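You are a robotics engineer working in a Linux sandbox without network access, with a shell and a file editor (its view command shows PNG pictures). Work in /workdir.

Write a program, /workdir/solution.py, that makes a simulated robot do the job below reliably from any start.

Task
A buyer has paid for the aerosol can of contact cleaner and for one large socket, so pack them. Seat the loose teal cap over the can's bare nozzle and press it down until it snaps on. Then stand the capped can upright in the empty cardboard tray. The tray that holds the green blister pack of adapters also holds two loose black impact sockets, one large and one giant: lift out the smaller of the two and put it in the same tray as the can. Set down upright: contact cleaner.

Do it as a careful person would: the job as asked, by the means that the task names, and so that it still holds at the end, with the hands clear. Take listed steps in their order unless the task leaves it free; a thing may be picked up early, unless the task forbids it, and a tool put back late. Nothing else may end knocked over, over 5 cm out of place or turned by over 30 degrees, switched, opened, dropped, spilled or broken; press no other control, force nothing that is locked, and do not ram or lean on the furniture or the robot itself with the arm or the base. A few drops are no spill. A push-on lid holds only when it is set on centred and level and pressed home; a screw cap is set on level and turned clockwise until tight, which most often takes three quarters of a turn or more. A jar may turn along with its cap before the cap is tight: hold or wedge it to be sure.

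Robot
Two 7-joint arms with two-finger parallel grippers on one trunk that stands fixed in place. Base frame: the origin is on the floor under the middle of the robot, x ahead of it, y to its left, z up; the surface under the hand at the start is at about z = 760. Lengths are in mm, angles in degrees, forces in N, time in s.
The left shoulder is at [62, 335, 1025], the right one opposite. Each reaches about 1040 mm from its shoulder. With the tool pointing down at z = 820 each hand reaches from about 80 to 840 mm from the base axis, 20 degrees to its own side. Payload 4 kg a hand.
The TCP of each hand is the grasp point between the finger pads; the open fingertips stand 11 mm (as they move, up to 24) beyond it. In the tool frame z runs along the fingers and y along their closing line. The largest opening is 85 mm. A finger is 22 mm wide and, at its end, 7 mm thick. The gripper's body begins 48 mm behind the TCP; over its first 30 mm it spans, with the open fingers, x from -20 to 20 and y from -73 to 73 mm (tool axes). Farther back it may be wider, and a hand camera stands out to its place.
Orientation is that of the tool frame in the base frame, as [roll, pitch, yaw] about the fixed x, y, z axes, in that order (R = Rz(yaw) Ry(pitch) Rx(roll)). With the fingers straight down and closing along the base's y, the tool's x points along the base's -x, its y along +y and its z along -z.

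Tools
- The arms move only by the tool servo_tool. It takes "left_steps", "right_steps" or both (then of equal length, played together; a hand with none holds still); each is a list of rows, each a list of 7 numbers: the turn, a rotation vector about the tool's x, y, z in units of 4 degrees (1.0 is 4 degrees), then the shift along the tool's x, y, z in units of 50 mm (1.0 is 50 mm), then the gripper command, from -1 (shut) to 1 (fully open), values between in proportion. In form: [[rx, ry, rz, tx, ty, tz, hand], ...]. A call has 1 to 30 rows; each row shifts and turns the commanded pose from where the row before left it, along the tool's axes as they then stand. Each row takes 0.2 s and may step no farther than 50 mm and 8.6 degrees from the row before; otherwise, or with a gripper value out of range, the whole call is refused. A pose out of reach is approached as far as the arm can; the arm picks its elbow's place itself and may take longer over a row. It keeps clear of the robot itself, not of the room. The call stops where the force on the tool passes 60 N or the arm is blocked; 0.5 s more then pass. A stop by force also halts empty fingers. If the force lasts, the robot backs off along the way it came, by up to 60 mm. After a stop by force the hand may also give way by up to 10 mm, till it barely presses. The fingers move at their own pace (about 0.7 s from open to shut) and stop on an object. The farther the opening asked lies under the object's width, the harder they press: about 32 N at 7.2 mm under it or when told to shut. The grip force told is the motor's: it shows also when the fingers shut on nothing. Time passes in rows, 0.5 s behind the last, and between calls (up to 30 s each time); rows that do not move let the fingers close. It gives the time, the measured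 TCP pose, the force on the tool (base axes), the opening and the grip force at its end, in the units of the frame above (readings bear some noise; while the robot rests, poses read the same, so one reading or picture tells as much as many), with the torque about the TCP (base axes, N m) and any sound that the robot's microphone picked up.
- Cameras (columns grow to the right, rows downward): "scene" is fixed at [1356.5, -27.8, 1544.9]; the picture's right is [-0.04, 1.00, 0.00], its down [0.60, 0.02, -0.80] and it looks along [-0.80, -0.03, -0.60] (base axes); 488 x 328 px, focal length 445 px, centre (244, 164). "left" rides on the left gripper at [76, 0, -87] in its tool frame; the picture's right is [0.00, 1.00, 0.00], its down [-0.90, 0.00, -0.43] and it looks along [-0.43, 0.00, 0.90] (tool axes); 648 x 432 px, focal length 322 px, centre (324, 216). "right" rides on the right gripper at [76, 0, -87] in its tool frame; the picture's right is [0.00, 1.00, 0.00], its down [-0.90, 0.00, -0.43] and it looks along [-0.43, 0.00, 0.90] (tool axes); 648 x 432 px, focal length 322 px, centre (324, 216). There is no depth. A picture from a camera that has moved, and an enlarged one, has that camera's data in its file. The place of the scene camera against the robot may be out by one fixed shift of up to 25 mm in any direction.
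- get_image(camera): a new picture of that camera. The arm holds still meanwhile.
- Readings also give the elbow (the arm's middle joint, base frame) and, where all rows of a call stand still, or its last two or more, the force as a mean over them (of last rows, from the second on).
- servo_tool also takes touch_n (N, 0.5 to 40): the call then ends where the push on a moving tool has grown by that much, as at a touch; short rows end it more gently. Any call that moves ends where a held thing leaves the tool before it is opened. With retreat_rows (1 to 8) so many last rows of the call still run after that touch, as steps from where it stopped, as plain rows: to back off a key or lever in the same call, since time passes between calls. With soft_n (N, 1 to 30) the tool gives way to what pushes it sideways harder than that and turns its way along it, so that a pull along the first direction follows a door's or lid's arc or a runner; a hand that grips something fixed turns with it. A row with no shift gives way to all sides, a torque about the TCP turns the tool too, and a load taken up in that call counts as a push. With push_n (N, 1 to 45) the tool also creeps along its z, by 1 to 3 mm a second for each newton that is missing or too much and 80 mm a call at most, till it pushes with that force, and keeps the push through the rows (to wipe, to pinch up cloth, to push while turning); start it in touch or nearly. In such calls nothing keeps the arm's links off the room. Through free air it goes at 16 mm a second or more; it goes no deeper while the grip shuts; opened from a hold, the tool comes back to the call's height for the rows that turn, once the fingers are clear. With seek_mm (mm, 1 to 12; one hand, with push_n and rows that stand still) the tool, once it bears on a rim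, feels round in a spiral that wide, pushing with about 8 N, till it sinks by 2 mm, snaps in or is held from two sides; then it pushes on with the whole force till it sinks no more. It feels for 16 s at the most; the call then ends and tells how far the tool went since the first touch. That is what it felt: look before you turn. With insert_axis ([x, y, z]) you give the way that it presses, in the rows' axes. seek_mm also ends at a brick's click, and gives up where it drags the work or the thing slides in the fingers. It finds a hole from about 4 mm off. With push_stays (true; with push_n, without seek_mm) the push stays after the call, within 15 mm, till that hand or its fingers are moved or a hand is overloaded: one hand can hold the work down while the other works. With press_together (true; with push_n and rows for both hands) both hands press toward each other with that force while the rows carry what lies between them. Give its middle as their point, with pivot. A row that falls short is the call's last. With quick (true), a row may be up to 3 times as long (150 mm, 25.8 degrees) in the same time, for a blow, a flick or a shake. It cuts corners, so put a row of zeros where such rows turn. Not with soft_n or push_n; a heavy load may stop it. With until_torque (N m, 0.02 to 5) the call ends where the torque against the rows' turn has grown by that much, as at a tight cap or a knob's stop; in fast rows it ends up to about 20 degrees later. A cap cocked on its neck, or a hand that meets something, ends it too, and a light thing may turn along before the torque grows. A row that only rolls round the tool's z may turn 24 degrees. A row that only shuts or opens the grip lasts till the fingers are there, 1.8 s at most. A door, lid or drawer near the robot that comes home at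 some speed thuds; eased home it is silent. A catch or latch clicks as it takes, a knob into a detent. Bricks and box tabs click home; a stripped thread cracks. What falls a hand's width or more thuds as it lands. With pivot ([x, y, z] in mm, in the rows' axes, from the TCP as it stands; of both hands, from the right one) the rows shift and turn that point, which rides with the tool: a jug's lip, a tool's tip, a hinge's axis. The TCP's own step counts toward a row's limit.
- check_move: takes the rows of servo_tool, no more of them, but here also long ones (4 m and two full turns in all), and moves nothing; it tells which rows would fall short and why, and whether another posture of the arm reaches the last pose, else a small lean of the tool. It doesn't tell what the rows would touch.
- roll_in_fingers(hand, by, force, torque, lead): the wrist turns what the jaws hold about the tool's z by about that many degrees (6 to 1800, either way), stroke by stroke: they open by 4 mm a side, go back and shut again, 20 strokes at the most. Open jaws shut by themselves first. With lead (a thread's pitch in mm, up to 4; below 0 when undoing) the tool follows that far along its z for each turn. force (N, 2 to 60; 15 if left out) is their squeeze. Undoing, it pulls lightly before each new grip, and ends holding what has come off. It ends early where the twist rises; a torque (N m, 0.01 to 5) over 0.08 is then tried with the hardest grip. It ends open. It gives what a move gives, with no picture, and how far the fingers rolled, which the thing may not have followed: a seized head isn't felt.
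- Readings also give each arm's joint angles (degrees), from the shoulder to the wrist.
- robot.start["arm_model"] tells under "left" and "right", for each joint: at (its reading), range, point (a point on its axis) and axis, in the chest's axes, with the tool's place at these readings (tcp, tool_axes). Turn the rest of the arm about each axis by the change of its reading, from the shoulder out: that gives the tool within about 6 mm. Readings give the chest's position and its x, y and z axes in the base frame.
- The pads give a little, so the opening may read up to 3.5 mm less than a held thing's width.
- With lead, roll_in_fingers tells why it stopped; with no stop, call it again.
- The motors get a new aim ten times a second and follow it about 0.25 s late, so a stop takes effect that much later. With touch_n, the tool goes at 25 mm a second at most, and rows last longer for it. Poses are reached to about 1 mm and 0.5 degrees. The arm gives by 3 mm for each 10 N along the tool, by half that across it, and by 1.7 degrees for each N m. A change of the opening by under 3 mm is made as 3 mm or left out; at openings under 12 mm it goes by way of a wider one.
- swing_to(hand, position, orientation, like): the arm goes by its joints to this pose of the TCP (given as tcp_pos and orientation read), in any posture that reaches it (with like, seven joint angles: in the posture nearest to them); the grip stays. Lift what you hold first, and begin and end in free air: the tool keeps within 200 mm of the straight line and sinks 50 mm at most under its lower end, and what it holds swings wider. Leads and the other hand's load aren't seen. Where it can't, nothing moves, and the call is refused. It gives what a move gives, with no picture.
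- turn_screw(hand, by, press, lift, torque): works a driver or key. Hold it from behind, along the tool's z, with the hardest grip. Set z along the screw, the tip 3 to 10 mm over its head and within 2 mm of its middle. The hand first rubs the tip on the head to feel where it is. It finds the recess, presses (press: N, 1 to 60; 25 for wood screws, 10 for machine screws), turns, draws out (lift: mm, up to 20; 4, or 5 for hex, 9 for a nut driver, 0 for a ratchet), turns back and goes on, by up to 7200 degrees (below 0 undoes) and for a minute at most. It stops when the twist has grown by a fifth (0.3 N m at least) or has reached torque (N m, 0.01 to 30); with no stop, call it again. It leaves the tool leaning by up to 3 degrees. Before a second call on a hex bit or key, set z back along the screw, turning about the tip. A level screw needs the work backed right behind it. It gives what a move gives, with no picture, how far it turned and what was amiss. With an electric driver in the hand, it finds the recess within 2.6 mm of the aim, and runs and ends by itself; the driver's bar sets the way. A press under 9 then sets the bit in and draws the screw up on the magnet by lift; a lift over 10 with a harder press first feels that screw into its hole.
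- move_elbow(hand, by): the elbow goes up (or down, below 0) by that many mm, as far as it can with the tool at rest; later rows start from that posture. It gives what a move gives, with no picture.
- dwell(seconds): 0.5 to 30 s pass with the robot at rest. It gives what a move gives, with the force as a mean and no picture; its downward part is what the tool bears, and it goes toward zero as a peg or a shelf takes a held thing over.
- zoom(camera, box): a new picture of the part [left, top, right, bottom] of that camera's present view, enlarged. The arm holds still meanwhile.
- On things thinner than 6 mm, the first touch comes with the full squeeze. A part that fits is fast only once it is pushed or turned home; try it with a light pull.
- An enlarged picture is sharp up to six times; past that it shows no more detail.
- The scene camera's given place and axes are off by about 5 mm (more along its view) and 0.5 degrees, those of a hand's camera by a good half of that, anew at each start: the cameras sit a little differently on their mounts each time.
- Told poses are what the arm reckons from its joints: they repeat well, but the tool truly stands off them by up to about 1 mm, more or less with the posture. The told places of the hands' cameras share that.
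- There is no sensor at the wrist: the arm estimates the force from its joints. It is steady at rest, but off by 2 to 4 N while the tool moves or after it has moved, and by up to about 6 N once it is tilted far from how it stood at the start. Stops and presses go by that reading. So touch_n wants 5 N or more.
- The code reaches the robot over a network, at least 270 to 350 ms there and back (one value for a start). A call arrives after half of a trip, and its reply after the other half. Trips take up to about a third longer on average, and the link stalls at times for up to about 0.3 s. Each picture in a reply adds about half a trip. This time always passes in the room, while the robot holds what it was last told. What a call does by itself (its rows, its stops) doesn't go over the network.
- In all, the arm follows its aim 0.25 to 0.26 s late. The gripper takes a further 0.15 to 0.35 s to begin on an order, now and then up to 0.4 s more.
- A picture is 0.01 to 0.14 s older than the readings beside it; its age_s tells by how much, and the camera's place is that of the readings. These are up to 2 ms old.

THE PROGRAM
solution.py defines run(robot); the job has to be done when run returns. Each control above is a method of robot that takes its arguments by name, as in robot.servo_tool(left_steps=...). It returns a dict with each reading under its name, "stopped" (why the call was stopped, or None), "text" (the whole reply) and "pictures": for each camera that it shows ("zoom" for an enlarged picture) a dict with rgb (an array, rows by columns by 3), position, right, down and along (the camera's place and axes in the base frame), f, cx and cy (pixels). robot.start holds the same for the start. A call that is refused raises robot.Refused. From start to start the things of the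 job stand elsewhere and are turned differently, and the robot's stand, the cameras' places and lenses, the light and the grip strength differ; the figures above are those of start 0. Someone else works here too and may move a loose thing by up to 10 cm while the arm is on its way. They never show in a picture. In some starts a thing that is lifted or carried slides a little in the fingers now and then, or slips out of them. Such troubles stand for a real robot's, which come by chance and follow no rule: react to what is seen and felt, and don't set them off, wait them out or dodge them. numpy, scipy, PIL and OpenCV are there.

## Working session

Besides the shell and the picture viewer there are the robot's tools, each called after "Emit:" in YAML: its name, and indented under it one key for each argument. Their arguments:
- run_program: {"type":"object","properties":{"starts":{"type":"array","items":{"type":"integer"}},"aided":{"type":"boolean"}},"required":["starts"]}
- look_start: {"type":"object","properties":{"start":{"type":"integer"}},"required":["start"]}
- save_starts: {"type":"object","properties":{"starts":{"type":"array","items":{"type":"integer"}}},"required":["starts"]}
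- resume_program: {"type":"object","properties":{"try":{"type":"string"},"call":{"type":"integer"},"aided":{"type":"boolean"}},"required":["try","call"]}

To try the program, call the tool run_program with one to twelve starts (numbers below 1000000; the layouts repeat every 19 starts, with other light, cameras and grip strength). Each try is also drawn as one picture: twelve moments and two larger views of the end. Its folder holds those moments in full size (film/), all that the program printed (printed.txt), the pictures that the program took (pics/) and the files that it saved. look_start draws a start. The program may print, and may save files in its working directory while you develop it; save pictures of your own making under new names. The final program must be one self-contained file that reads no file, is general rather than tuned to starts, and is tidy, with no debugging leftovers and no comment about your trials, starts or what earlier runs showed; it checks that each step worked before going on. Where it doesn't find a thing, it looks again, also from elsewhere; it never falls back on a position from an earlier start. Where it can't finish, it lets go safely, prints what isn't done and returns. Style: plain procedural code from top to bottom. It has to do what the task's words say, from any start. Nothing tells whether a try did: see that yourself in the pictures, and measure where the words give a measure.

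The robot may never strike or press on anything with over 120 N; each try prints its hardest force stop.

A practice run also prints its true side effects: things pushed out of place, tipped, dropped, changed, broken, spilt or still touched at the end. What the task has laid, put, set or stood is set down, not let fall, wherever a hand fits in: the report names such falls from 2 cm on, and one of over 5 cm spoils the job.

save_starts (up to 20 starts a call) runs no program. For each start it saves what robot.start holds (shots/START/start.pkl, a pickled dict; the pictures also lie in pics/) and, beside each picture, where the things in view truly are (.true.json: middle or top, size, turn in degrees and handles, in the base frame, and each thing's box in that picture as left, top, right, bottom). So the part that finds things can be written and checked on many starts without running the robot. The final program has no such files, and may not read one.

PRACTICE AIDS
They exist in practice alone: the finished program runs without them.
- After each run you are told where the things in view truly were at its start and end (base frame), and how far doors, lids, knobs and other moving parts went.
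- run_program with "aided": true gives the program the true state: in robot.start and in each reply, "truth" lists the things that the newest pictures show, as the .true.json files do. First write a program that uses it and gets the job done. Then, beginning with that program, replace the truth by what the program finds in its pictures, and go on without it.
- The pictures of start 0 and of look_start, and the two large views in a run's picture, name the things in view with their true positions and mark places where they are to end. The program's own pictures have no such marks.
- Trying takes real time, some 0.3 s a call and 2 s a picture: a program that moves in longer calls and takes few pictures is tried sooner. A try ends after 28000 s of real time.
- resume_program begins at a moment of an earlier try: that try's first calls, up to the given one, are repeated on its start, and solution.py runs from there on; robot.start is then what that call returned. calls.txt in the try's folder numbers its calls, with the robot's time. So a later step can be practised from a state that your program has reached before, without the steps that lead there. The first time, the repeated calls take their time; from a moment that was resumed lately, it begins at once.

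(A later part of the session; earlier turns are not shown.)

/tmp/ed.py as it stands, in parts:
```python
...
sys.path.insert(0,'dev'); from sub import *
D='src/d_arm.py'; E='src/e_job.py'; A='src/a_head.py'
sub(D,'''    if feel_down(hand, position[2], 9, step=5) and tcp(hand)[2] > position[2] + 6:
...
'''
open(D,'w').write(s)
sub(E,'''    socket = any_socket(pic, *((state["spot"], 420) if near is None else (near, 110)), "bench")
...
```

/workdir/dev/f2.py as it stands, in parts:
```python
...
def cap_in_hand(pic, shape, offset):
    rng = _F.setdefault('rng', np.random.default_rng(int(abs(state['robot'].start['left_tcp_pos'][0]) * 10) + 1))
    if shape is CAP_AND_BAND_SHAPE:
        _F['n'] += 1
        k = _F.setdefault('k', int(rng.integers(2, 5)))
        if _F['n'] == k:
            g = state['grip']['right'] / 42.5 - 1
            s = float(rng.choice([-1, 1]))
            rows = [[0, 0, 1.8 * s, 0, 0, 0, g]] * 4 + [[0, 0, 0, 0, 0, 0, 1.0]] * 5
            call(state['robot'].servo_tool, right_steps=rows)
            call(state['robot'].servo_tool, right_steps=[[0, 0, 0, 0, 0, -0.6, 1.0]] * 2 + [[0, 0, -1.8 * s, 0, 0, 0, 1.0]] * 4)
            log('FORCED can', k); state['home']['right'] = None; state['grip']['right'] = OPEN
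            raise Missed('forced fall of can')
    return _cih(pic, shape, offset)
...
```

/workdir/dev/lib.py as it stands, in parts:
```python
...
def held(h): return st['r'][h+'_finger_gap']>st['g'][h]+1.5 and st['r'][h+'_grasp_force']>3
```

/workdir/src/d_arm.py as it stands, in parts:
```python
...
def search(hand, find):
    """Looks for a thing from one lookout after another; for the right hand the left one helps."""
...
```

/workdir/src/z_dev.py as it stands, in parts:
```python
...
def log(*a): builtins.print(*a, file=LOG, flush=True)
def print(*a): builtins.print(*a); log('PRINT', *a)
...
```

Emit:
run_program:
  starts: [35,36,37,25]
  aided: true

```text
start 35: the program ran to its end; ended at 542 s after 291 calls; force stops 0; side effects: socket large tipped; picture: runs/023_start35/film.png
truly, at the start (base frame, mm): contact cleaner can middle [559.0, -142.0, 841.0], turned -89.0 degrees; sold tray top [800.0, -260.0, 764.0], turned -90.0 degrees; large impact socket middle [637.0, 325.0, 792.0], turned -52.0 degrees; impact socket middle [480.0, 86.0, 794.0], turned -34.0 degrees; socket middle [468.0, 161.0, 794.0], turned -21.0 degrees; impact socket middle [570.0, 105.0, 796.0], turned -4.0 degrees; lid middle [510.0, -250.0, 783.0], turned -90.0 degrees; socket middle [537.0, 180.0, 796.0], turned -86.0 degrees; sliding t-bar middle [604.0, 234.0, 838.0], turned 175.0 degrees; sliding head middle [617.0, 233.0, 838.0], slid to 0.0 (shut -171.0, open 197.0); impact socket middle [597.0, 166.0, 795.0], turned -17.0 degrees; impact socket middle [663.0, 74.0, 794.0], turned -57.0 degrees; heavy socket tray middle [601.0, 119.0, 790.0], turned -90.0 degrees; drive adapter middle [687.0, 201.0, 827.0], turned -6.0 degrees; impact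 socket middle [648.0, 186.0, 790.0], turned -59.0 degrees; impact socket middle [687.0, 136.0, 794.0], turned -26.0 degrees
truly, at the end (base frame, mm): contact cleaner can middle [857.0, -264.0, 844.0], turned -163.0 degrees; large impact socket middle [548.0, -601.0, 790.0], turned -178.0 degrees; sliding t-bar middle [604.0, 234.0, 838.0], turned 175.0 degrees; sliding head middle [617.0, 233.0, 838.0], slid to 0.0 (shut -171.0, open 197.0); drive adapter middle [687.0, 201.0, 827.0], turned -6.0 degrees; socket middle [537.0, 180.0, 796.0], turned -86.0 degrees; impact socket middle [570.0, 105.0, 796.0], turned -4.0 degrees; impact socket middle [597.0, 166.0, 795.0], turned -17.0 degrees; socket middle [468.0, 161.0, 794.0], turned -21.0 degrees; impact socket middle [480.0, 86.0, 794.0], turned -34.0 degrees; impact socket middle [648.0, 186.0, 790.0], turned -59.0 degrees; impact socket middle [663.0, 74.0, 794.0], turned -57.0 degrees; impact socket middle [687.0, 136.0, 794.0], turned -26.0 degrees; heavy socket tray middle [601.0, 119.0, 790.0], turned -90.0 degrees; drive adapter middle [726.0, 213.0, 810.0], turned -77.0 degrees; extension bar middle [644.0, 222.0, 774.0], turned 178.0 degrees
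truly, parts that move: sliding head slides from -171 (shut) to 197 (open) mm: 0 at the start, 0 to 0 on the way, 0 at the end; pliers handle turns from 0 (shut) to 32 (open) degrees: 0.8 at the start, 0.8 to 13 on the way, 13 at the end
Trying again: forced fall of can
Trying again: forced fall of socket
Trying again: the large socket isn't to be seen
Trying again: the large socket isn't to be seen
Trying again: the thing isn't where it was seen
Trying again: the thing isn't where it was seen
Stopped: the large socket isn't to be seen. Not done: put the socket in the tray; check the tray.

start 36: the program ran to its end; ended at 688 s after 388 calls; force stops 0; side effects: socket large tipped; picture: runs/023_start36/film.png
truly, at the start (base frame, mm): contact cleaner can middle [485.0, -230.0, 841.0], turned -159.0 degrees; sold tray top [800.0, -360.0, 764.0], turned -90.0 degrees; large impact socket middle [637.0, 225.0, 792.0], turned -52.0 degrees; impact socket middle [480.0, -14.0, 794.0], turned -34.0 degrees; socket middle [468.0, 61.0, 794.0], turned -21.0 degrees; lid middle [510.0, -350.0, 783.0], turned -90.0 degrees; socket middle [537.0, 80.0, 796.0], turned -86.0 degrees; impact socket middle [570.0, 5.0, 796.0], turned -4.0 degrees; sliding t-bar middle [604.0, 134.0, 838.0], turned 175.0 degrees; impact socket middle [597.0, 66.0, 795.0], turned -17.0 degrees; sliding head middle [617.0, 133.0, 838.0], slid to 0.0 (shut -171.0, open 197.0); heavy socket tray middle [601.0, 19.0, 790.0], turned -90.0 degrees; impact socket middle [663.0, -26.0, 794.0], turned -57.0 degrees; impact socket middle [648.0, 86.0, 790.0], turned -59.0 degrees; drive adapter middle [687.0, 101.0, 827.0], turned -6.0 degrees; impact socket middle [687.0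, 36.0, 794.0], turned -26.0 degrees
truly, at the end (base frame, mm): contact cleaner can middle [862.0, -366.0, 844.0], turned 162.0 degrees; sold tray top [800.0, -360.0, 764.0], turned -90.0 degrees; large impact socket middle [507.0, -368.0, 789.0], turned 0.0 degrees; sliding head middle [617.0, 133.0, 838.0], slid to -0.0 (shut -171.0, open 197.0); sliding t-bar middle [604.0, 134.0, 838.0], turned 174.0 degrees; drive adapter middle [687.0, 100.0, 827.0], turned -6.0 degrees; impact socket middle [597.0, 66.0, 795.0], turned -17.0 degrees; socket middle [537.0, 80.0, 796.0], turned -86.0 degrees; impact socket middle [648.0, 86.0, 790.0], turned -59.0 degrees; impact socket middle [570.0, 5.0, 796.0], turned -4.0 degrees; drive adapter middle [726.0, 113.0, 810.0], turned -77.0 degrees; impact socket middle [687.0, 36.0, 794.0], turned -26.0 degrees; extension bar middle [644.0, 122.0, 774.0], turned 178.0 degrees; socket middle [468.0, 61.0, 794.0], turned -21.0 degrees; giant impact socket middle [561.0, 264.0, 806.0], turned -122.0 degrees; impact socket middle [729.0, 74.0, 789.0], turned -77.0 degrees
truly, parts that move: sliding head slides from -171 (shut) to 197 (open) mm: 0 at the start, 0 to 0 on the way, -0 at the end
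Trying again: forced fall of can
Trying again: forced fall of socket
Trying again: the fingers came down on something
Trying again: the fingers came down on something
Trying again: the socket was hemmed in
Trying again: the fingers came down on something
Stopped: it didn't work in 16 tries. Not done: put the socket in the tray; check the tray.

start 37: the program ran to its end; ended at 371 s after 216 calls; force stops 0; side effects: none; picture: runs/023_start37/film.png
truly, at the start (base frame, mm): contact cleaner can middle [616.0, -212.0, 841.0], turned 135.0 degrees; sold tray top [850.0, -360.0, 764.0], turned -90.0 degrees; large impact socket middle [687.0, 225.0, 792.0], turned -52.0 degrees; sliding t-bar middle [654.0, 134.0, 838.0], turned 175.0 degrees; sliding head middle [667.0, 133.0, 838.0], slid to 0.0 (shut -171.0, open 197.0); socket middle [518.0, 61.0, 794.0], turned -21.0 degrees; socket middle [587.0, 80.0, 796.0], turned -86.0 degrees; lid middle [560.0, -350.0, 783.0], turned -90.0 degrees; impact socket middle [530.0, -14.0, 794.0], turned -34.0 degrees; impact socket middle [620.0, 5.0, 796.0], turned -4.0 degrees; impact socket middle [647.0, 66.0, 795.0], turned -17.0 degrees; drive adapter middle [737.0, 101.0, 827.0], turned -6.0 degrees; heavy socket tray middle [651.0, 18.0, 790.0], turned -90.0 degrees; impact socket middle [698.0, 86.0, 790.0], turned -59.0 degrees; impact socket middle [713.0, -26.0, 794.0], turned -57.0 degrees; impact socket middle [737.0, 36.0, 794.0], turned -26.0 degrees
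truly, at the end (base frame, mm): contact cleaner can middle [901.0, -366.0, 844.0], turned 69.0 degrees; sold tray top [850.0, -360.0, 764.0], turned -90.0 degrees; large impact socket middle [769.0, -405.0, 792.0], turned -85.0 degrees; lid middle [901.0, -366.0, 916.0], turned -144.0 degrees; sold tray middle [850.0, -360.0, 787.0], turned -90.0 degrees; sliding t-bar middle [654.0, 134.0, 838.0], turned 175.0 degrees; sliding head middle [667.0, 133.0, 838.0], slid to 0.0 (shut -171.0, open 197.0); drive adapter middle [737.0, 101.0, 827.0], turned -6.0 degrees; socket middle [587.0, 80.0, 796.0], turned -86.0 degrees; impact socket middle [647.0, 66.0, 795.0], turned -17.0 degrees; socket middle [518.0, 61.0, 794.0], turned -21.0 degrees; impact socket middle [620.0, 5.0, 796.0], turned -4.0 degrees; deep socket middle [979.0, -177.0, 791.0], turned 7.0 degrees; socket middle [924.0, -162.0, 780.0], turned 3.0 degrees; impact socket middle [698.0, 85.0, 790.0], turned -59.0 degrees; ratchet handle middle [845.0, -575.0, 777.0], turned 0.0 degrees
truly, parts that move: sliding head slides from -171 (shut) to 197 (open) mm: 0 at the start, 0 to 0 on the way, 0 at the end
Trying again: forced fall of can
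Trying again: forced fall of socket
Trying again: the held thing slipped out
Trying again: the held thing slipped out
Done: the capped can and the large socket stand in the tray.

start 25: the program ran to its end; ended at 531 s after 324 calls; force stops 0; side effects: socket large tipped; socket large was dropped, not set down; large impact socket was let fall 10 cm into its place; picture: runs/023_start25/film.png
truly, at the start (base frame, mm): contact cleaner can middle [653.0, -411.0, 841.0], turned 176.0 degrees; sold tray top [877.0, -383.0, 764.0], turned -87.0 degrees; large impact socket middle [637.0, 225.0, 792.0], turned -52.0 degrees; lid middle [510.0, -350.0, 783.0], turned -90.0 degrees; impact socket middle [480.0, -14.0, 794.0], turned -34.0 degrees; socket middle [468.0, 61.0, 794.0], turned -21.0 degrees; impact socket middle [570.0, 5.0, 796.0], turned -4.0 degrees; socket middle [537.0, 80.0, 796.0], turned -86.0 degrees; sliding t-bar middle [604.0, 134.0, 838.0], turned 175.0 degrees; sliding head middle [617.0, 133.0, 838.0], slid to 0.0 (shut -171.0, open 197.0); impact socket middle [597.0, 66.0, 795.0], turned -17.0 degrees; heavy socket tray middle [601.0, 18.0, 790.0], turned -90.0 degrees; impact socket middle [663.0, -26.0, 794.0], turned -57.0 degrees; drive adapter middle [687.0, 101.0, 827.0], turned -6.0 degrees; impact socket middle [648.0, 86.0, 790.0], turned -59.0 degrees; impact socket middle [687.0, 36.0, 794.0], turned -26.0 degrees
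truly, at the end (base frame, mm): contact cleaner can middle [930.0, -383.0, 844.0], turned 113.0 degrees; large impact socket middle [641.0, 229.0, 793.0], turned -30.0 degrees; sliding head middle [617.0, 133.0, 838.0], slid to -0.0 (shut -171.0, open 197.0); sliding t-bar middle [604.0, 134.0, 838.0], turned 175.0 degrees; giant impact socket middle [561.0, 264.0, 806.0], turned -122.0 degrees; drive adapter middle [687.0, 99.0, 826.0], turned -8.0 degrees; impact socket tray middle [619.0, 298.0, 804.0], turned -90.0 degrees; adapter set pack middle [623.0, 357.0, 845.0], turned -104.0 degrees; drive adapter middle [726.0, 112.0, 810.0], turned -77.0 degrees; extension bar middle [644.0, 120.0, 774.0], turned 180.0 degrees; impact socket middle [648.0, 85.0, 790.0], turned -59.0 degrees; impact socket middle [597.0, 65.0, 795.0], turned -17.0 degrees; socket middle [537.0, 79.0, 796.0], turned -86.0 degrees; flat screwdriver middle [897.0, 182.0, 841.0], turned 3.0 degrees; impact socket middle [729.0, 74.0, 789.0], turned -77.0 degrees; flat screwdriver middle [834.0, 364.0, 842.0], turned 79.0 degrees
truly, parts that move: sliding head slides from -171 (shut) to 197 (open) mm: 0 at the start, 0 to 0 on the way, -0 at the end
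Trying again: forced fall of can
Trying again: the can slid in the fingers
Trying again: the held thing slipped out
Trying again: forced fall of socket
Trying again: the held thing slipped out
Trying again: the held thing slipped out
Trying again: the held thing slipped out
Trying again: the fingers came down on something
Trying again: the fingers came down on something
Trying again: the socket was hemmed in
Trying again: the fingers came down on something
Trying again: the fingers came down on something
Trying again: the socket was hemmed in
Trying again: the fingers came down on something
Trying again: the fingers came down on something
Trying again: the socket was hemmed in
Trying again: the fingers came down on something
Trying again: the fingers came down on something
Stopped: it didn't work in 16 tries. Not done: put the socket in the tray; check the tray.
```

```bash
cd /workdir && cat dev/sub.py; sed -i "s#^D='src/d_arm.py'; E='src/e_job.py'; A='src/a_head.py'#D='d_arm.py'; E='e_job.py'; A='a_head.py'#; s#open(D)#open('src/'+D)#; s#open(D,'w')#open('src/'+D,'w')#" /tmp/ed.py && python /tmp/ed.py && sed -i 's/rows = \[\[0, 0, 1.8 \* s, 0, 0, 0, g\]\] \* 4/rows = [[0, 0, 1.8 * s, 0, 0, 0, g]] * 7/; s/\[\[0, 0, -1.8 \* s, 0, 0, 0, 1.0\]\] \* 4/[[0, 0, -1.8 * s, 0, 0, 0, 1.0]] * 7/' dev/f2.py && ./build.sh dev dev/f2.py; grep -n "truth sock\|PRINT\|FORCED\|roomiest_yaw \['left\|TOUCH\|the force on" runs/023_start25/log.txt | sed -n '12,70p' | sed -e 's/  */ /g' -e 's/J \[[^]]*\] el [0-9]*//' | cut -c1-130
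```

```text
def sub(path, old, new):
    path='/workdir/src/'+path
    s=open(path).read(); assert s.count(old)==1,(path,old,s.count(old)); open(path,'w').write(s.replace(old,new))
def cut(path, a, b, new):
    path='/workdir/src/'+path
    s=open(path).read(); assert s.count(a)==1 and s.count(b)==1,(path,a,b); open(path,'w').write(s[:s.index(a)]+new+s[s.index(b):])
1293 solution.py
196: roomiest_yaw ['left', 'socket', 'pic49', [630.4, 222.3, 792.0, 37.2, 0.0], [630.4, 222.3, 807.0], 10, None] -> -62.8 0.0s
204: truth sock [630. 224. 920.] tilt 1 yaw -51.0
206: truth sock [649. 244. 793.] tilt 92 yaw -28.0
207:FORCED sock
208:PRINT Trying again: forced fall of socket
218: roomiest_yaw ['left', 'socket', 'pic52', [648.1, 244.1, 794.0, 60.7, 90.0], [648.1, 244.1, 801.0], 10, None] -> -29.3 0.0s
225: truth sock [650. 242. 793.] tilt 92 yaw -28.0
226:PRINT Trying again: the held thing slipped out
238: roomiest_yaw ['left', 'socket', 'pic55', [648.5, 242.5, 794.0, 60.0, 90.0], [648.5, 242.5, 801.0], 10, None] -> -30.0 0.0s
244: truth sock [650. 242. 793.] tilt 91 yaw -29.0
246: truth sock [646. 237. 793.] tilt 92 yaw -31.0
247:PRINT Trying again: the held thing slipped out
259: roomiest_yaw ['left', 'socket', 'pic58', [644.7, 237.7, 794.0, 56.4, 90.0], [644.7, 237.7, 801.0], 10, None] -> -33.6 0.0s
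265: truth sock [645. 237. 793.] tilt 90 yaw -34.0
267: truth sock [638. 232. 793.] tilt 92 yaw -28.0
268:PRINT Trying again: the held thing slipped out
280: roomiest_yaw ['left', 'socket', 'pic61', [636.5, 232.1, 794.0, 58.1, 90.0], [636.5, 232.1, 801.0], 10, None] -> -31.9 0.0s
284: t338.3 l [638.1, 233.5, 807.7] [-32.2, 10.0] F [-1.4, -1.0, 1.4] gap 74.5 0.0  the force on the tool changed by as much as wa
285:PRINT Trying again: the fingers came down on something
296: roomiest_yaw ['left', 'socket', 'pic64', [636.6, 232.0, 794.0, 57.7, 90.0], [636.6, 232.0, 801.0], 10, None] -> 57.7 0.0s
299: t354.8 l [638.1, 232.3, 837.6] [57.5, 10.1] F [0.9, -0.6, 1.0] gap 73.8 0.1  the force on the tool changed by as much as was 
300:PRINT Trying again: the fingers came down on something
315: t372.5 l [637.3, 232.0, 845.6] [-32.5, 0.2] F [-2.7, -1.7, 0.6] gap 0.0 25.8  the force on the tool changed by as much as was
316: truth sock [641. 229. 793.] tilt 90 yaw -30.0
319:PRINT Trying again: the socket was hemmed in
329: roomiest_yaw ['left', 'socket', 'pic69', [639.3, 228.5, 794.0, 58.4, 90.0], [639.3, 228.5, 801.0], 10, None] -> -31.6 0.0s
333: t394.5 l [639.9, 231.2, 811.5] [-31.7, 9.9] F [-1.3, -0.2, 1.0] gap 73.8 0.1  the force on the tool changed by as much as was
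334:PRINT Trying again: the fingers came down on something
345: roomiest_yaw ['left', 'socket', 'pic72', [639.1, 228.6, 794.0, 58.6, 90.0], [639.1, 228.6, 801.0], 10, None] -> 58.6 0.0s
348: t411.3 l [640.0, 228.6, 835.4] [58.4, 9.5] F [-0.3, -1.6, 0.7] gap 73.8 0.1  the force on the tool changed by as much as was 
349:PRINT Trying again: the fingers came down on something
364: t429.2 l [639.5, 228.1, 845.6] [-31.2, -0.2] F [-2.3, -1.5, 0.5] gap 0.0 26.9  the force on the tool changed by as much as wa
367:PRINT Trying again: the socket was hemmed in
377: roomiest_yaw ['left', 'socket', 'pic77', [639.2, 228.4, 794.0, 58.3, 90.0], [639.2, 228.4, 801.0], 10, None] -> -31.7 0.0s
381: t450.8 l [638.7, 230.4, 811.4] [-31.8, 9.9] F [-2.1, 0.4, 2.8] gap 74.5 0.2  the force on the tool changed by as much as was 
382:PRINT Trying again: the fingers came down on something
393: roomiest_yaw ['left', 'socket', 'pic80', [639.3, 228.1, 794.0, 58.3, 90.0], [639.3, 228.1, 801.0], 10, None] -> 58.3 0.0s
396: t467.8 l [639.8, 228.5, 835.7] [58.0, 9.8] F [-1.3, -1.6, 0.3] gap 74.5 0.0  the force on the tool changed by as much as was 
397:PRINT Trying again: the fingers came down on something
412: t486.2 l [639.1, 227.5, 845.7] [-31.8, 0.0] F [-0.5, -0.1, 0.7] gap 0.0 22.8  the force on the tool changed by as much as was
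415:PRINT Trying again: the socket was hemmed in
426: roomiest_yaw ['left', 'socket', 'pic85', [639.0, 228.6, 794.0, 58.5, 90.0], [639.0, 228.6, 801.0], 10, None] -> -31.5 0.0s
430: t509.9 l [639.2, 231.8, 811.8] [-31.3, 10.0] F [0.1, 2.6, 2.5] gap 73.8 0.0  the force on the tool changed by as much as was 
431:PRINT Trying again: the fingers came down on something
442: roomiest_yaw ['left', 'socket', 'pic88', [639.6, 228.1, 794.0, 58.4, 90.0], [639.6, 228.1, 801.0], 10, None] -> 58.4 0.0s
445: t528.2 l [639.7, 227.5, 835.3] [58.1, 9.7] F [-0.3, -1.5, -0.7] gap 73.8 0.0  the force on the tool changed by as much as was
446:PRINT Trying again: the fingers came down on something
449:PRINT Stopped: it didn't work in 16 tries. Not done: put the socket in the tray; check the tray.
```

```bash
cd /workdir && sed -n '218,226p;238,247p;259,268p' runs/023_start25/log.txt | sed -e 's/  */ /g' -e 's/J \[[^]]*\] el [0-9]*//' | cut -c1-150; echo; grep -n "left the tool" -B7 -A2 runs/023_start37/log.txt | sed -e 's/  */ /g' -e 's/J \[[^]]*\] el [0-9]*//' | cut -c1-150; grep -n "left the tool" -B5 -A2 runs/022_start37/log.txt | sed -e 's/  */ /g' -e 's/J \[[^]]*\] el [0-9]*//' | cut -c1-150
```

```text
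 roomiest_yaw ['left', 'socket', 'pic52', [648.1, 244.1, 794.0, 60.7, 90.0], [648.1, 244.1, 801.0], 10, None] -> -29.3 0.0s
 t260.1 l [615.8, 248.9, 985.3] [-8.9, 24.9] F [-0.6, -0.7, -1.3] gap 74.5 0.0  
 t261.7 l [648.0, 244.5, 985.2] [-29.5, 10.2] F [-1.7, -1.6, -0.5] gap 74.5 0.0  
 t263.3 l [647.8, 244.0, 870.1] [-29.4, 10.1] F [-0.9, -1.2, -0.1] gap 74.5 0.1  
 t267.4 l [647.9, 244.7, 800.7] [-29.4, 10.1] F [-2.8, -1.1, 0.2] gap 74.5 0.0  
 t269.4 l [648.8, 244.4, 800.4] [-29.5, 9.8] F [-1.5, -1.6, -0.1] gap 55.6 32.2  
 t271.1 l [648.1, 245.1, 896.4] [-29.6, 10.2] F [-2.1, -1.1, -0.9] gap 47.6 0.1  the held thing left the tool; the commanded pose is now the 
 truth sock [650. 242. 793.] tilt 92 yaw -28.0
PRINT Trying again: the held thing slipped out
 roomiest_yaw ['left', 'socket', 'pic55', [648.5, 242.5, 794.0, 60.0, 90.0], [648.5, 242.5, 801.0], 10, None] -> -30.0 0.0s
 t284.5 l [616.7, 247.0, 985.9] [-8.9, 24.8] F [-2.7, -2.2, -1.5] gap 74.5 0.0  
 t286.1 l [648.3, 242.6, 985.0] [-29.9, 10.1] F [-1.7, -1.1, 0.0] gap 74.5 0.1  
 t287.7 l [648.5, 241.8, 870.8] [-30.0, 10.1] F [-0.6, -1.4, -2.0] gap 74.5 0.0  
 t291.8 l [647.4, 242.7, 801.0] [-30.0, 10.1] F [-2.0, -1.2, -0.1] gap 74.5 0.1  
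 t293.9 l [647.9, 243.1, 801.6] [-29.9, 10.0] F [-2.2, 0.9, -0.1] gap 55.6 32.6  
 truth sock [650. 242. 793.] tilt 91 yaw -29.0
 t295.5 l [647.7, 242.2, 901.0] [-29.9, 10.0] F [-1.5, -2.3, -3.1] gap 48.6 0.1  the held thing left the tool; the commanded pose is now the 
 truth sock [646. 237. 793.] tilt 92 yaw -31.0
PRINT Trying again: the held thing slipped out
 roomiest_yaw ['left', 'socket', 'pic58', [644.7, 237.7, 794.0, 56.4, 90.0], [644.7, 237.7, 801.0], 10, None] -> -33.6 0.0s
 t308.0 l [612.5, 243.1, 985.4] [-9.5, 25.1] F [-1.2, -1.3, -2.1] gap 74.5 0.0  
 t309.6 l [645.1, 237.7, 984.8] [-33.7, 10.2] F [-1.6, -2.7, -0.4] gap 74.5 0.0  
 t311.0 l [644.1, 237.6, 872.1] [-33.7, 10.2] F [-2.7, -0.1, -2.1] gap 74.5 0.0  
 t315.2 l [645.0, 239.1, 801.3] [-33.9, 10.0] F [-1.6, 1.7, 3.1] gap 74.5 0.0  
 t317.5 l [644.7, 236.9, 800.0] [-34.0, 10.2] F [-2.2, -2.6, -0.3] gap 55.6 32.4  
 truth sock [645. 237. 793.] tilt 90 yaw -34.0
 t319.2 l [645.0, 238.5, 910.7] [-33.9, 10.1] F [-0.6, -0.3, -1.5] gap 47.9 0.0  the held thing left the tool; the commanded pose is now the 
 truth sock [638. 232. 793.] tilt 92 yaw -28.0
PRINT Trying again: the held thing slipped out

169- roomiest_yaw ['left', 'socket', 'pic45', [696.5, 245.7, 794.0, 69.6, 90.0], [696.5, 245.7, 801.0], 10, None] -> -20.4 0.0s
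170- t199.6 l [664.6, 249.1, 984.6] [-8.2, 24.9] F [-0.3, 1.5, 0.6] gap 74.0 0.1  
171- t201.1 l [697.5, 245.1, 986.0] [-20.7, 10.0] F [-0.4, 1.4, 0.5] gap 74.0 0.0  
172- t202.7 l [695.8, 245.9, 870.0] [-20.6, 9.9] F [-0.9, 1.3, -0.2] gap 74.0 0.1  
173- t207.0 l [697.2, 245.9, 800.5] [-20.6, 9.9] F [0.1, 1.5, 1.8] gap 74.0 0.1  
174- t209.1 l [697.1, 245.6, 800.6] [-20.5, 9.9] F [-0.3, 1.7, 1.6] gap 55.6 34.1  
175- truth sock [697. 245. 793.] tilt 90 yaw -20.0
176: t211.1 l [697.0, 246.2, 916.4] [-20.6, 10.2] F [-0.2, 0.9, 0.8] gap 47.6 0.0  the held thing left the tool; the commanded pose is now the 
177- truth sock [694. 248. 793.] tilt 92 yaw -18.0
178-PRINT Trying again: the held thing slipped out
170- t202.2 l [712.8, 264.6, 984.2] [-6.5, 24.9] F [-1.6, 1.9, 0.2] gap 74.4 0.0  
171- t203.7 l [744.4, 262.5, 986.1] [-9.5, 10.0] F [-1.1, 1.9, 0.8] gap 74.4 0.0  
172- t205.3 l [745.1, 262.2, 870.5] [-9.4, 10.1] F [0.0, 1.5, 0.6] gap 74.4 0.0  
173- t209.4 l [744.7, 262.2, 800.6] [-9.4, 10.3] F [-0.7, 1.8, 1.6] gap 74.4 0.0  
174- t211.6 l [744.7, 262.6, 800.8] [-9.3, 9.8] F [-1.3, 3.5, 1.2] gap 56.0 42.0  
175: t213.4 l [744.1, 263.3, 912.3] [-9.6, 10.1] F [0.1, 1.3, -0.1] gap 48.8 0.1  the held thing left the tool; the commanded pose is now the 
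176- truth sock [732. 251. 793.] tilt 92 yaw -11.0
177-PRINT Trying again: the held thing slipped out
--
301- t387.8 r [552.5, -272.2, 872.6] [7.3, 9.7] F [-1.8, 0.8, 1.9] gap 74.4 0.1  
302- find_socket ['pic69', [551.9, -271.8, 788.0, 77.2, 0.0], 110, 'bench'] -> [552.1, -272.0, 788.0, 77.3, 0.0] 0.1s
303- t392.1 r [553.7, -272.2, 802.7] [7.2, 10.0] F [-0.3, -0.6, 1.2] gap 74.4 0.0  
304- t393.7 r [553.7, -271.8, 802.9] [7.2, 10.0] F [0.0, 3.5, 0.7] gap 59.1 42.3  
305- place_for_socket [[849.9, -363.4, 787.0, -0.4, 0.0], [902.2, -363.6, 917.0, 0.0, 0.0], 42.9, 10] -> [769.6, -402.9, 806.9] 0.0s
306: t395.9 r [553.5, -272.9, 875.4] [7.3, 10.1] F [0.1, 0.7, 1.1] gap 48.4 0.1  the held thing left the tool; the commanded pose is now the 
307- truth sock [ 551. -276. 789.] tilt 1 yaw -95.0
308-PRINT Trying again: the held thing slipped out
--
326- t415.6 r [551.0, -275.4, 802.9] [9.4, 10.2] F [1.1, 1.4, 1.0] gap 74.4 0.0  
327- t417.0 r [551.2, -275.0, 803.7] [9.3, 10.2] F [-0.2, 0.6, 0.8] gap 58.0 40.5  
328- place_for_socket [[849.7, -363.5, 787.0, -0.4, 0.0], [902.2, -363.6, 917.0, 0.0, 0.0], 43.7, 10] -> [769.5, -403.0, 807.7] 0.0s
329- t419.8 r [551.7, -275.7, 875.4] [9.4, 10.2] F [0.4, -0.9, -6.0] gap 58.0 39.5  
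330- truth sock [ 550. -277. 860.] tilt 0 yaw -96.0
331: t421.5 r [685.6, -353.1, 876.1] [0.2, 10.1] F [-0.6, 1.1, 1.8] gap 48.4 0.0  the held thing left the tool; the commanded pose is now the 
332- truth sock [ 547. -176. 790.] tilt 177 yaw 166.0
333-PRINT Trying again: the held thing slipped out
```

```bash
cd /workdir && cat > dev/lying.py <<'EOF'
import sys,re
for d in sys.argv[1:]:
    try: L=open(d+'/log.txt').read().split('\n')
    except: continue
    for i,l in enumerate(L):
        m=re.search(r"roomiest_yaw \['(\w+)', 'socket', 'pic\d+', \[([^]]*)\].*-> (\S+)",l)
        if m:
            p=[float(x) for x in m.group(2).split(',')]
            if p[4]!=90: continue
            rel=abs((float(m.group(3))-p[3]+90)%180-90)
            out=[]
            for x in L[i+1:i+18]:
                g=re.search(r'\[([^]]*)\].*gap (\S+) (\S+)',x)
                if g and float(g.group(2))<70: out.append('%s/%s@%d'%(g.group(2),g.group(3),float(g.group(1).split(',')[2])))
                if 'PRINT' in x: out.append(x[20:45]); break
            print(d[5:],m.group(1),'ends' if rel>45 else 'diam',out[:3],out[-1:])
EOF
python dev/lying.py runs/0* | grep -v "\[\]\|^.*\['the fingers came"
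```

```text
015_start13 right ends ['55.7/18.0@796', '55.7/17.9@869', '48.1/0.0@868'] ['the held thing slipped ou']
022_start35 left ends ['55.1/30.8@801', '55.1/30.6@932', '55.1/30.3@884'] ['55.1/30.5@797']
022_start35 right diam ['59.7/43.4@797', '59.7/43.4@817', '59.7/44.3@817'] ['59.7/44.1@797']
022_start37 left ends ['56.0/42.0@800', '48.8/0.1@912', 'the held thing slipped ou'] ['the held thing slipped ou']
022_start37 left diam ['58.8/42.6@801', '58.8/42.7@932', '58.8/42.5@883'] ['58.4/41.0@801']
022_start37 right ends ['55.6/33.9@796', '55.6/33.4@868', '55.6/34.0@868'] ['55.6/33.9@796']
023_start25 left ends ['55.6/32.2@800', '47.6/0.1@896', 'the held thing slipped ou'] ['the held thing slipped ou']
023_start25 left ends ['55.6/32.6@801', '48.6/0.1@901', 'the held thing slipped ou'] ['the held thing slipped ou']
023_start25 left ends ['55.6/32.4@800', '47.9/0.0@910', 'the held thing slipped ou'] ['the held thing slipped ou']
023_start35 left diam ['60.0/44.4@803', '60.0/44.0@933', '60.0/43.8@886'] ['60.0/43.8@799']
023_start35 right ends ['56.2/26.3@795', '56.2/26.6@867', '56.2/25.8@867'] ['56.2/26.1@793']
023_start36 left ends ['55.7/29.0@808', '55.7/29.3@936', '55.7/29.7@939'] ['55.7/29.2@836']
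023_start36 right diam ['57.9/29.6@797', '57.9/29.1@816', '57.9/29.9@818'] ['57.9/29.3@797']
023_start37 left ends ['55.6/34.1@800', '47.6/0.0@916', 'the held thing slipped ou'] ['the held thing slipped ou']
023_start37 left ends ['56.0/41.2@800', '56.0/42.2@931', '56.0/41.7@886'] ['56.0/41.8@796']
023_start37 right diam ['58.0/40.0@796', '58.0/40.0@816', '50.1/20.4@823'] ['the held thing slipped ou']
```

```bash
cd /workdir && cat > dev/slide.py <<'EOF'
import sys,re,numpy as np
num=lambda s:[float(x) for x in re.findall(r'-?\d+\.?\d*',s[s.find('['):])]
tot={}
for d in sys.argv[1:]:
    try: L=open(d+'/log.txt').read().split('\n')
    except: continue
    T={}; held={}; 
    rows=[]
    for l in L:
        if re.match(r'\s+t\d',l): rows.append([l,[]])
        elif 'truth' in l and rows: rows[-1][1].append(l)
        elif 'truth' in l: T[l.split()[1]]=np.array(num(l)[:3])
        elif 'FORCED' in l and rows: rows[-1][1].append(l)
    for l,ts in rows:
        for t in ts:
            if 'truth' in t: T[t.split()[1]]=np.array(num(t)[:3])
        m=num(l); h=l.split()[1]; g,f=map(float,re.search(r'gap (\S+) (\S+)',l).groups()); p=np.array(m[:3]); tt=float(l.split()[0][1:])
        if h not in held and f>10 and g>50 and g<70:
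            n=min(T,key=lambda n:np.linalg.norm(T[n]-p) if n!='tray' else 1e9)
            held[h]=dict(n=n,o=p[2]-T[n][2],s=[],t=tt,f=f,p=p,far=0)
        elif h in held:
            H=held[h]; H['far']=max(H['far'],np.linalg.norm(p-H['p']))
            if f<5:
                out='left the tool' in l
                if H['far']>15:
                    tot.setdefault((H['n'],h),[0,0,0]); tot[H['n'],h][0]+=1
                    big=max(H['s']+[0])>4
                    tot[H['n'],h][1]+=big; tot[H['n'],h][2]+=out
                    if out or big: print(d[5:],H['n'],h,'F',H['f'],'o %d'%H['o'],[int(s) for s in H['s']],'OUT %.1fs'%(tt-H['t']) if out else '')
                del held[h]
            else: H['s'].append(p[2]-T[H['n']][2]-H['o'])
print(tot)
EOF
python dev/slide.py runs/01[056]* runs/019* runs/02* | cut -c1-150
```

```text
010_start1 can r F 39.5 o 9 [0, 69, 69, 69] 
010_start1 can r F 38.7 o 8 [0, 0, 0, 0, 6, 6, 6] 
010_start1 sock l F 38.3 o 16 [] OUT 1.7s
010_start1 sock r F 38.8 o 9 [] OUT 2.0s
010_start13 can r F 26.1 o 8 [69, 69, 69] 
010_start13 can r F 26.0 o 8 [0, 66, 66, 66] 
010_start13 can r F 26.3 o 8 [40, 40, 40] 
010_start13 can r F 25.9 o 9 [0, 0, 0, 0, 1, 4, 4] 
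010_start13 sock l F 25.9 o 16 [0] OUT 7.2s
010_start18 sock r F 38.3 o 7 [0] OUT 4.0s
010_start18 sock r F 39.1 o 10 [] OUT 1.6s
010_start18 sock r F 38.7 o 9 [0] OUT 4.0s
010_start4 can r F 23.0 o 9 [0, 5, 20, 21, 20, 21] 
010_start6 can r F 23.6 o 9 [48, 48, 48] 
010_start6 can r F 23.6 o 9 [65, 65, 65] 
010_start6 sock l F 24.5 o 16 [1, 3, 4, 5, 9, 9] 
010_start6 sock r F 23.7 o 9 [0, 5, 4, 4, 4, 4, 4] 
015_start12 sock r F 42.5 o 15 [0, 4, 4, 3] 
015_start13 sock l F 24.6 o 16 [0] OUT 6.7s
015_start13 sock r F 18.0 o 6 [0] OUT 3.2s
015_start13 sock r F 25.4 o 14 [] OUT 2.1s
015_start15 sock l F 25.5 o 15 [2] OUT 5.6s
015_start4 can r F 22.9 o 9 [3, 70, 70, 69] 
019_start22 can r F 30.5 o 9 [0, 69, 69, 69] 
019_start22 sock r F 30.7 o 15 [0, 0, 6, 5, 5] 
019_start28 lid r F 10.1 o 7 [6, 6, 6, 2, 2, -13] 
019_start28 can r F 19.9 o 10 [57, 57, 57] 
019_start28 sock l F 18.5 o 15 [] OUT 2.2s
019_start28 sock r F 19.8 o 19 [] OUT 2.3s
019_start28 sock r F 16.0 o 19 [] OUT 1.9s
021_start19 can r F 26.0 o 8 [5, 6, 6, 6, 6, 6, 8, 8, 9] 
021_start19 sock l F 25.8 o 14 [] OUT 1.7s
021_start21 sock l F 20.7 o 15 [0, 11, 12, 10, 11, 11, 11] 
021_start21 sock r F 21.7 o 15 [] OUT 2.6s
021_start25 sock r F 33.4 o 16 [0, 0, 3, 2, 7, 7] 
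021_start31 can r F 33.4 o 9 [0, 0, 0, 6, 6, 7, 7, 6, 6] 
021_start34 can r F 33.7 o 9 [0, 0, 0, 1, 1, 5, 5, 5] 
022_start36 sock l F 29.8 o 16 [] OUT 1.8s
022_start37 sock l F 42.0 o 7 [] OUT 1.8s
022_start37 sock r F 42.3 o 14 [] OUT 2.2s
022_start37 sock r F 40.5 o 15 [0] OUT 4.5s
023_start25 can r F 32.3 o 9 [36, 36, 35] 
023_start25 can r F 33.0 o 9 [0, 0, 0, 0, 0, 0, 6, 6] 
023_start25 sock l F 32.5 o 16 [] OUT 1.8s
023_start25 sock l F 32.2 o 7 [] OUT 1.7s
023_start25 sock l F 32.6 o 8 [] OUT 1.6s
023_start25 sock l F 32.4 o 7 [] OUT 1.7s
023_start36 sock l F 29.0 o 15 [0, 0, 4, 5, 4, 5, 5, 5] 
023_start36 sock r F 30.4 o 7 [0, 21, 21, 21, 20] 
023_start37 can r F 43.2 o 9 [40] 
023_start37 sock l F 34.1 o 7 [] OUT 2.0s
023_start37 sock r F 40.0 o 7 [0, 26, 27, 26, 27, 29] 
{('lid', 'r'): [50, np.int64(1), 0], ('can', 'r'): [56, np.int64(18), 0], ('sock', 'l'): [52, np.int64(3), 13], ('sock', 'r'): [74, np.int64(6), 11]}
```

Emit:
run_program:
  starts: [35,36,37,25]
  aided: true

```text
start 35: the program ran to its end; ended at 518 s after 294 calls; force stops 0; side effects: none; picture: runs/024_start35/film.png
truly, at the start (base frame, mm): contact cleaner can middle [559.0, -142.0, 841.0], turned -89.0 degrees; sold tray top [800.0, -260.0, 764.0], turned -90.0 degrees; large impact socket middle [637.0, 325.0, 792.0], turned -52.0 degrees; impact socket middle [480.0, 86.0, 794.0], turned -34.0 degrees; socket middle [468.0, 161.0, 794.0], turned -21.0 degrees; impact socket middle [570.0, 105.0, 796.0], turned -4.0 degrees; lid middle [510.0, -250.0, 783.0], turned -90.0 degrees; socket middle [537.0, 180.0, 796.0], turned -86.0 degrees; sliding t-bar middle [604.0, 234.0, 838.0], turned 175.0 degrees; sliding head middle [617.0, 233.0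, 838.0], slid to 0.0 (shut -171.0, open 197.0); impact socket middle [597.0, 166.0, 795.0], turned -17.0 degrees; impact socket middle [663.0, 74.0, 794.0], turned -57.0 degrees; heavy socket tray middle [601.0, 119.0, 790.0], turned -90.0 degrees; drive adapter middle [687.0, 201.0, 827.0], turned -6.0 degrees; impact socket middle [648.0, 186.0, 790.0], turned -59.0 degrees; impact socket middle [687.0, 136.0, 794.0], turned -26.0 degrees
truly, at the end (base frame, mm): contact cleaner can middle [858.0, -263.0, 844.0], turned 176.0 degrees; sold tray top [800.0, -260.0, 764.0], turned -90.0 degrees; large impact socket middle [721.0, -221.0, 792.0], turned 171.0 degrees; lid middle [858.0, -263.0, 916.0], turned 176.0 degrees; sold tray middle [800.0, -260.0, 787.0], turned -90.0 degrees; sliding head middle [617.0, 233.0, 838.0], slid to -0.0 (shut -171.0, open 197.0); sliding t-bar middle [604.0, 234.0, 838.0], turned 175.0 degrees; drive adapter middle [687.0, 201.0, 827.0], turned -6.0 degrees; impact socket middle [570.0, 105.0, 796.0], turned -4.0 degrees; impact socket middle [597.0, 166.0, 795.0], turned -17.0 degrees; impact socket middle [663.0, 74.0, 794.0], turned -57.0 degrees; socket middle [537.0, 180.0, 796.0], turned -86.0 degrees; impact socket middle [687.0, 136.0, 794.0], turned -26.0 degrees; deep socket middle [929.0, -77.0, 791.0], turned 7.0 degrees; impact socket middle [648.0, 186.0, 790.0], turned -59.0 degrees; socket middle [874.0, -62.0, 780.0], turned 3.0 degrees
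truly, parts that move: sliding head slides from -171 (shut) to 197 (open) mm: 0 at the start, 0 to 0 on the way, -0 at the end; pliers handle turns from 0 (shut) to 32 (open) degrees: 0.8 at the start, 0.8 to 0.8 on the way, 0.8 at the end
Trying again: forced fall of can
Trying again: forced fall of socket
Done: the capped can and the large socket stand in the tray.

start 36: the program ran to its end; ended at 352 s after 211 calls; force stops 0; side effects: lubricant can tipped; lubricant can on the floor; lubricant can/cap on the floor; picture: runs/024_start36/film.png
truly, at the start (base frame, mm): contact cleaner can middle [485.0, -230.0, 841.0], turned -159.0 degrees; sold tray top [800.0, -360.0, 764.0], turned -90.0 degrees; large impact socket middle [637.0, 225.0, 792.0], turned -52.0 degrees; impact socket middle [480.0, -14.0, 794.0], turned -34.0 degrees; socket middle [468.0, 61.0, 794.0], turned -21.0 degrees; lid middle [510.0, -350.0, 783.0], turned -90.0 degrees; socket middle [537.0, 80.0, 796.0], turned -86.0 degrees; impact socket middle [570.0, 5.0, 796.0], turned -4.0 degrees; sliding t-bar middle [604.0, 134.0, 838.0], turned 175.0 degrees; impact socket middle [597.0, 66.0, 795.0], turned -17.0 degrees; sliding head middle [617.0, 133.0, 838.0], slid to 0.0 (shut -171.0, open 197.0); heavy socket tray middle [601.0, 19.0, 790.0], turned -90.0 degrees; impact socket middle [663.0, -26.0, 794.0], turned -57.0 degrees; impact socket middle [648.0, 86.0, 790.0], turned -59.0 degrees; drive adapter middle [687.0, 101.0, 827.0], turned -6.0 degrees; impact socket middle [687.0, 36.0, 794.0], turned -26.0 degrees
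truly, at the end (base frame, mm): contact cleaner can middle [-310.0, -714.0, 33.0], turned -83.0 degrees; sold tray top [800.0, -360.0, 764.0], turned -90.0 degrees; large impact socket middle [637.0, 225.0, 792.0], turned -52.0 degrees; sliding head middle [617.0, 133.0, 838.0], slid to 0.0 (shut -171.0, open 197.0); sliding t-bar middle [604.0, 134.0, 838.0], turned 175.0 degrees; drive adapter middle [687.0, 101.0, 827.0], turned -6.0 degrees; impact socket middle [597.0, 66.0, 795.0], turned -17.0 degrees; socket middle [537.0, 80.0, 796.0], turned -86.0 degrees; impact socket middle [648.0, 86.0, 790.0], turned -59.0 degrees; impact socket middle [570.0, 5.0, 796.0], turned -4.0 degrees; drive adapter middle [726.0, 113.0, 810.0], turned -77.0 degrees; impact socket middle [687.0, 36.0, 794.0], turned -26.0 degrees; extension bar middle [644.0, 122.0, 774.0], turned 178.0 degrees; socket middle [468.0, 61.0, 794.0], turned -21.0 degrees; impact socket middle [729.0, 74.0, 789.0], turned -77.0 degrees; giant impact socket middle [561.0, 264.0, 806.0], turned -122.0 degrees
truly, parts that move: sliding head slides from -171 (shut) to 197 (open) mm: 0 at the start, 0 to 0 on the way, 0 at the end; pliers handle turns from 0 (shut) to 32 (open) degrees: 0.8 at the start, 0.8 to 0.8 on the way, 0.8 at the end
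Trying again: forced fall of can
Trying again: the held thing slipped out
Trying again: the can slid in the fingers
Trying again: the held thing isn't seen in the fingers
Trying again: the capped can isn't to be seen
Trying again: the capped can isn't to be seen
Stopped: the capped can isn't to be seen. Not done: stand the can in the tray; put the socket in the tray; check the tray.

start 37: the program ran to its end; ended at 435 s after 248 calls; force stops 0; side effects: none; picture: runs/024_start37/film.png
truly, at the start (base frame, mm): contact cleaner can middle [616.0, -212.0, 841.0], turned 135.0 degrees; sold tray top [850.0, -360.0, 764.0], turned -90.0 degrees; large impact socket middle [687.0, 225.0, 792.0], turned -52.0 degrees; sliding t-bar middle [654.0, 134.0, 838.0], turned 175.0 degrees; sliding head middle [667.0, 133.0, 838.0], slid to 0.0 (shut -171.0, open 197.0); socket middle [518.0, 61.0, 794.0], turned -21.0 degrees; socket middle [587.0, 80.0, 796.0], turned -86.0 degrees; lid middle [560.0, -350.0, 783.0], turned -90.0 degrees; impact socket middle [530.0, -14.0, 794.0], turned -34.0 degrees; impact socket middle [620.0, 5.0, 796.0], turned -4.0 degrees; impact socket middle [647.0, 66.0, 795.0], turned -17.0 degrees; drive adapter middle [737.0, 101.0, 827.0], turned -6.0 degrees; heavy socket tray middle [651.0, 18.0, 790.0], turned -90.0 degrees; impact socket middle [698.0, 86.0, 790.0], turned -59.0 degrees; impact socket middle [713.0, -26.0, 794.0], turned -57.0 degrees; impact socket middle [737.0, 36.0, 794.0], turned -26.0 degrees
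truly, at the end (base frame, mm): contact cleaner can middle [902.0, -366.0, 844.0], turned 170.0 degrees; sold tray top [850.0, -360.0, 764.0], turned -90.0 degrees; large impact socket middle [764.0, -405.0, 792.0], turned -50.0 degrees; lid middle [902.0, -366.0, 916.0], turned -43.0 degrees; sold tray middle [850.0, -360.0, 787.0], turned -90.0 degrees; sliding t-bar middle [654.0, 133.0, 838.0], turned 174.0 degrees; sliding head middle [667.0, 133.0, 838.0], slid to 0.0 (shut -171.0, open 197.0); drive adapter middle [737.0, 99.0, 827.0], turned -7.0 degrees; socket middle [587.0, 80.0, 796.0], turned -86.0 degrees; impact socket middle [647.0, 66.0, 795.0], turned -17.0 degrees; socket middle [518.0, 61.0, 794.0], turned -21.0 degrees; impact socket middle [620.0, 5.0, 796.0], turned -4.0 degrees; deep socket middle [979.0, -177.0, 791.0], turned 7.0 degrees; socket middle [924.0, -162.0, 780.0], turned 3.0 degrees; impact socket middle [698.0, 86.0, 790.0], turned -59.0 degrees; ratchet handle middle [845.0, -575.0, 777.0], turned 0.0 degrees
truly, parts that move: sliding head slides from -171 (shut) to 197 (open) mm: 0 at the start, 0 to 0 on the way, 0 at the end
Trying again: forced fall of can
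Trying again: forced fall of socket
Trying again: the fingers came down on something
Done: the capped can and the large socket stand in the tray.

start 25: the program ran to its end; ended at 710 s after 422 calls; force stops 0; side effects: lubricant can tipped; picture: runs/024_start25/film.png
truly, at the start (base frame, mm): contact cleaner can middle [653.0, -411.0, 841.0], turned 176.0 degrees; sold tray top [877.0, -383.0, 764.0], turned -87.0 degrees; large impact socket middle [637.0, 225.0, 792.0], turned -52.0 degrees; lid middle [510.0, -350.0, 783.0], turned -90.0 degrees; impact socket middle [480.0, -14.0, 794.0], turned -34.0 degrees; socket middle [468.0, 61.0, 794.0], turned -21.0 degrees; impact socket middle [570.0, 5.0, 796.0], turned -4.0 degrees; socket middle [537.0, 80.0, 796.0], turned -86.0 degrees; sliding t-bar middle [604.0, 134.0, 838.0], turned 175.0 degrees; sliding head middle [617.0, 133.0, 838.0], slid to 0.0 (shut -171.0, open 197.0); impact socket middle [597.0, 66.0, 795.0], turned -17.0 degrees; heavy socket tray middle [601.0, 18.0, 790.0], turned -90.0 degrees; impact socket middle [663.0, -26.0, 794.0], turned -57.0 degrees; drive adapter middle [687.0, 101.0, 827.0], turned -6.0 degrees; impact socket middle [648.0, 86.0, 790.0], turned -59.0 degrees; impact socket middle [687.0, 36.0, 794.0], turned -26.0 degrees
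truly, at the end (base frame, mm): contact cleaner can middle [552.0, -648.0, 793.0], turned -102.0 degrees; sold tray top [878.0, -383.0, 764.0], turned -87.0 degrees; large impact socket middle [637.0, 225.0, 792.0], turned -52.0 degrees; lid middle [482.0, -633.0, 793.0], turned -102.0 degrees; sliding head middle [617.0, 133.0, 838.0], slid to 0.0 (shut -171.0, open 197.0); sliding t-bar middle [604.0, 134.0, 838.0], turned 175.0 degrees; flat screwdriver middle [795.0, -660.0, 776.0], turned 0.0 degrees; drive adapter middle [687.0, 101.0, 827.0], turned -6.0 degrees; extension bar middle [785.0, -620.0, 771.0], turned 0.0 degrees; new stock tray middle [795.0, -660.0, 787.0], turned -90.0 degrees; ratchet handle middle [795.0, -575.0, 777.0], turned 0.0 degrees; impact socket middle [597.0, 66.0, 795.0], turned -17.0 degrees; socket middle [537.0, 80.0, 796.0], turned -86.0 degrees; loose impact socket middle [710.0, -860.0, 788.0], turned -90.0 degrees; impact socket middle [648.0, 86.0, 790.0], turned -59.0 degrees; combination pliers middle [794.0, -724.0, 769.0], turned 0.0 degrees
truly, parts that move: sliding head slides from -171 (shut) to 197 (open) mm: 0 at the start, 0 to 0 on the way, 0 at the end; pliers handle turns from 0 (shut) to 32 (open) degrees: 0.8 at the start, 0.8 to 0.8 on the way, 0.8 at the end
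Trying again: the can slid in the fingers
Trying again: forced fall of can
Trying again: the can isn't where it was seen
Trying again: the can isn't where it was seen
Trying again: the can isn't where it was seen
Trying again: the can isn't where it was seen
Trying again: the can isn't where it was seen
Trying again: the can isn't where it was seen
Trying again: the can isn't where it was seen
Trying again: the can isn't where it was seen
Trying again: the can isn't where it was seen
Trying again: the can isn't where it was seen
Trying again: the can isn't where it was seen
Trying again: the can isn't where it was seen
Trying again: the can isn't where it was seen
Trying again: the can isn't where it was seen
Trying again: the can isn't where it was seen
Trying again: the can isn't where it was seen
Trying again: the can isn't where it was seen
Trying again: the can isn't where it was seen
Trying again: the can isn't where it was seen
Trying again: the can isn't where it was seen
Trying again: the can isn't where it was seen
Trying again: the can isn't where it was seen
Trying again: the can isn't where it was seen
Trying again: the can isn't where it was seen
Stopped: it didn't work in 26 tries. Not done: stand the can in the tray; put the socket in the tray; check the tray.
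```

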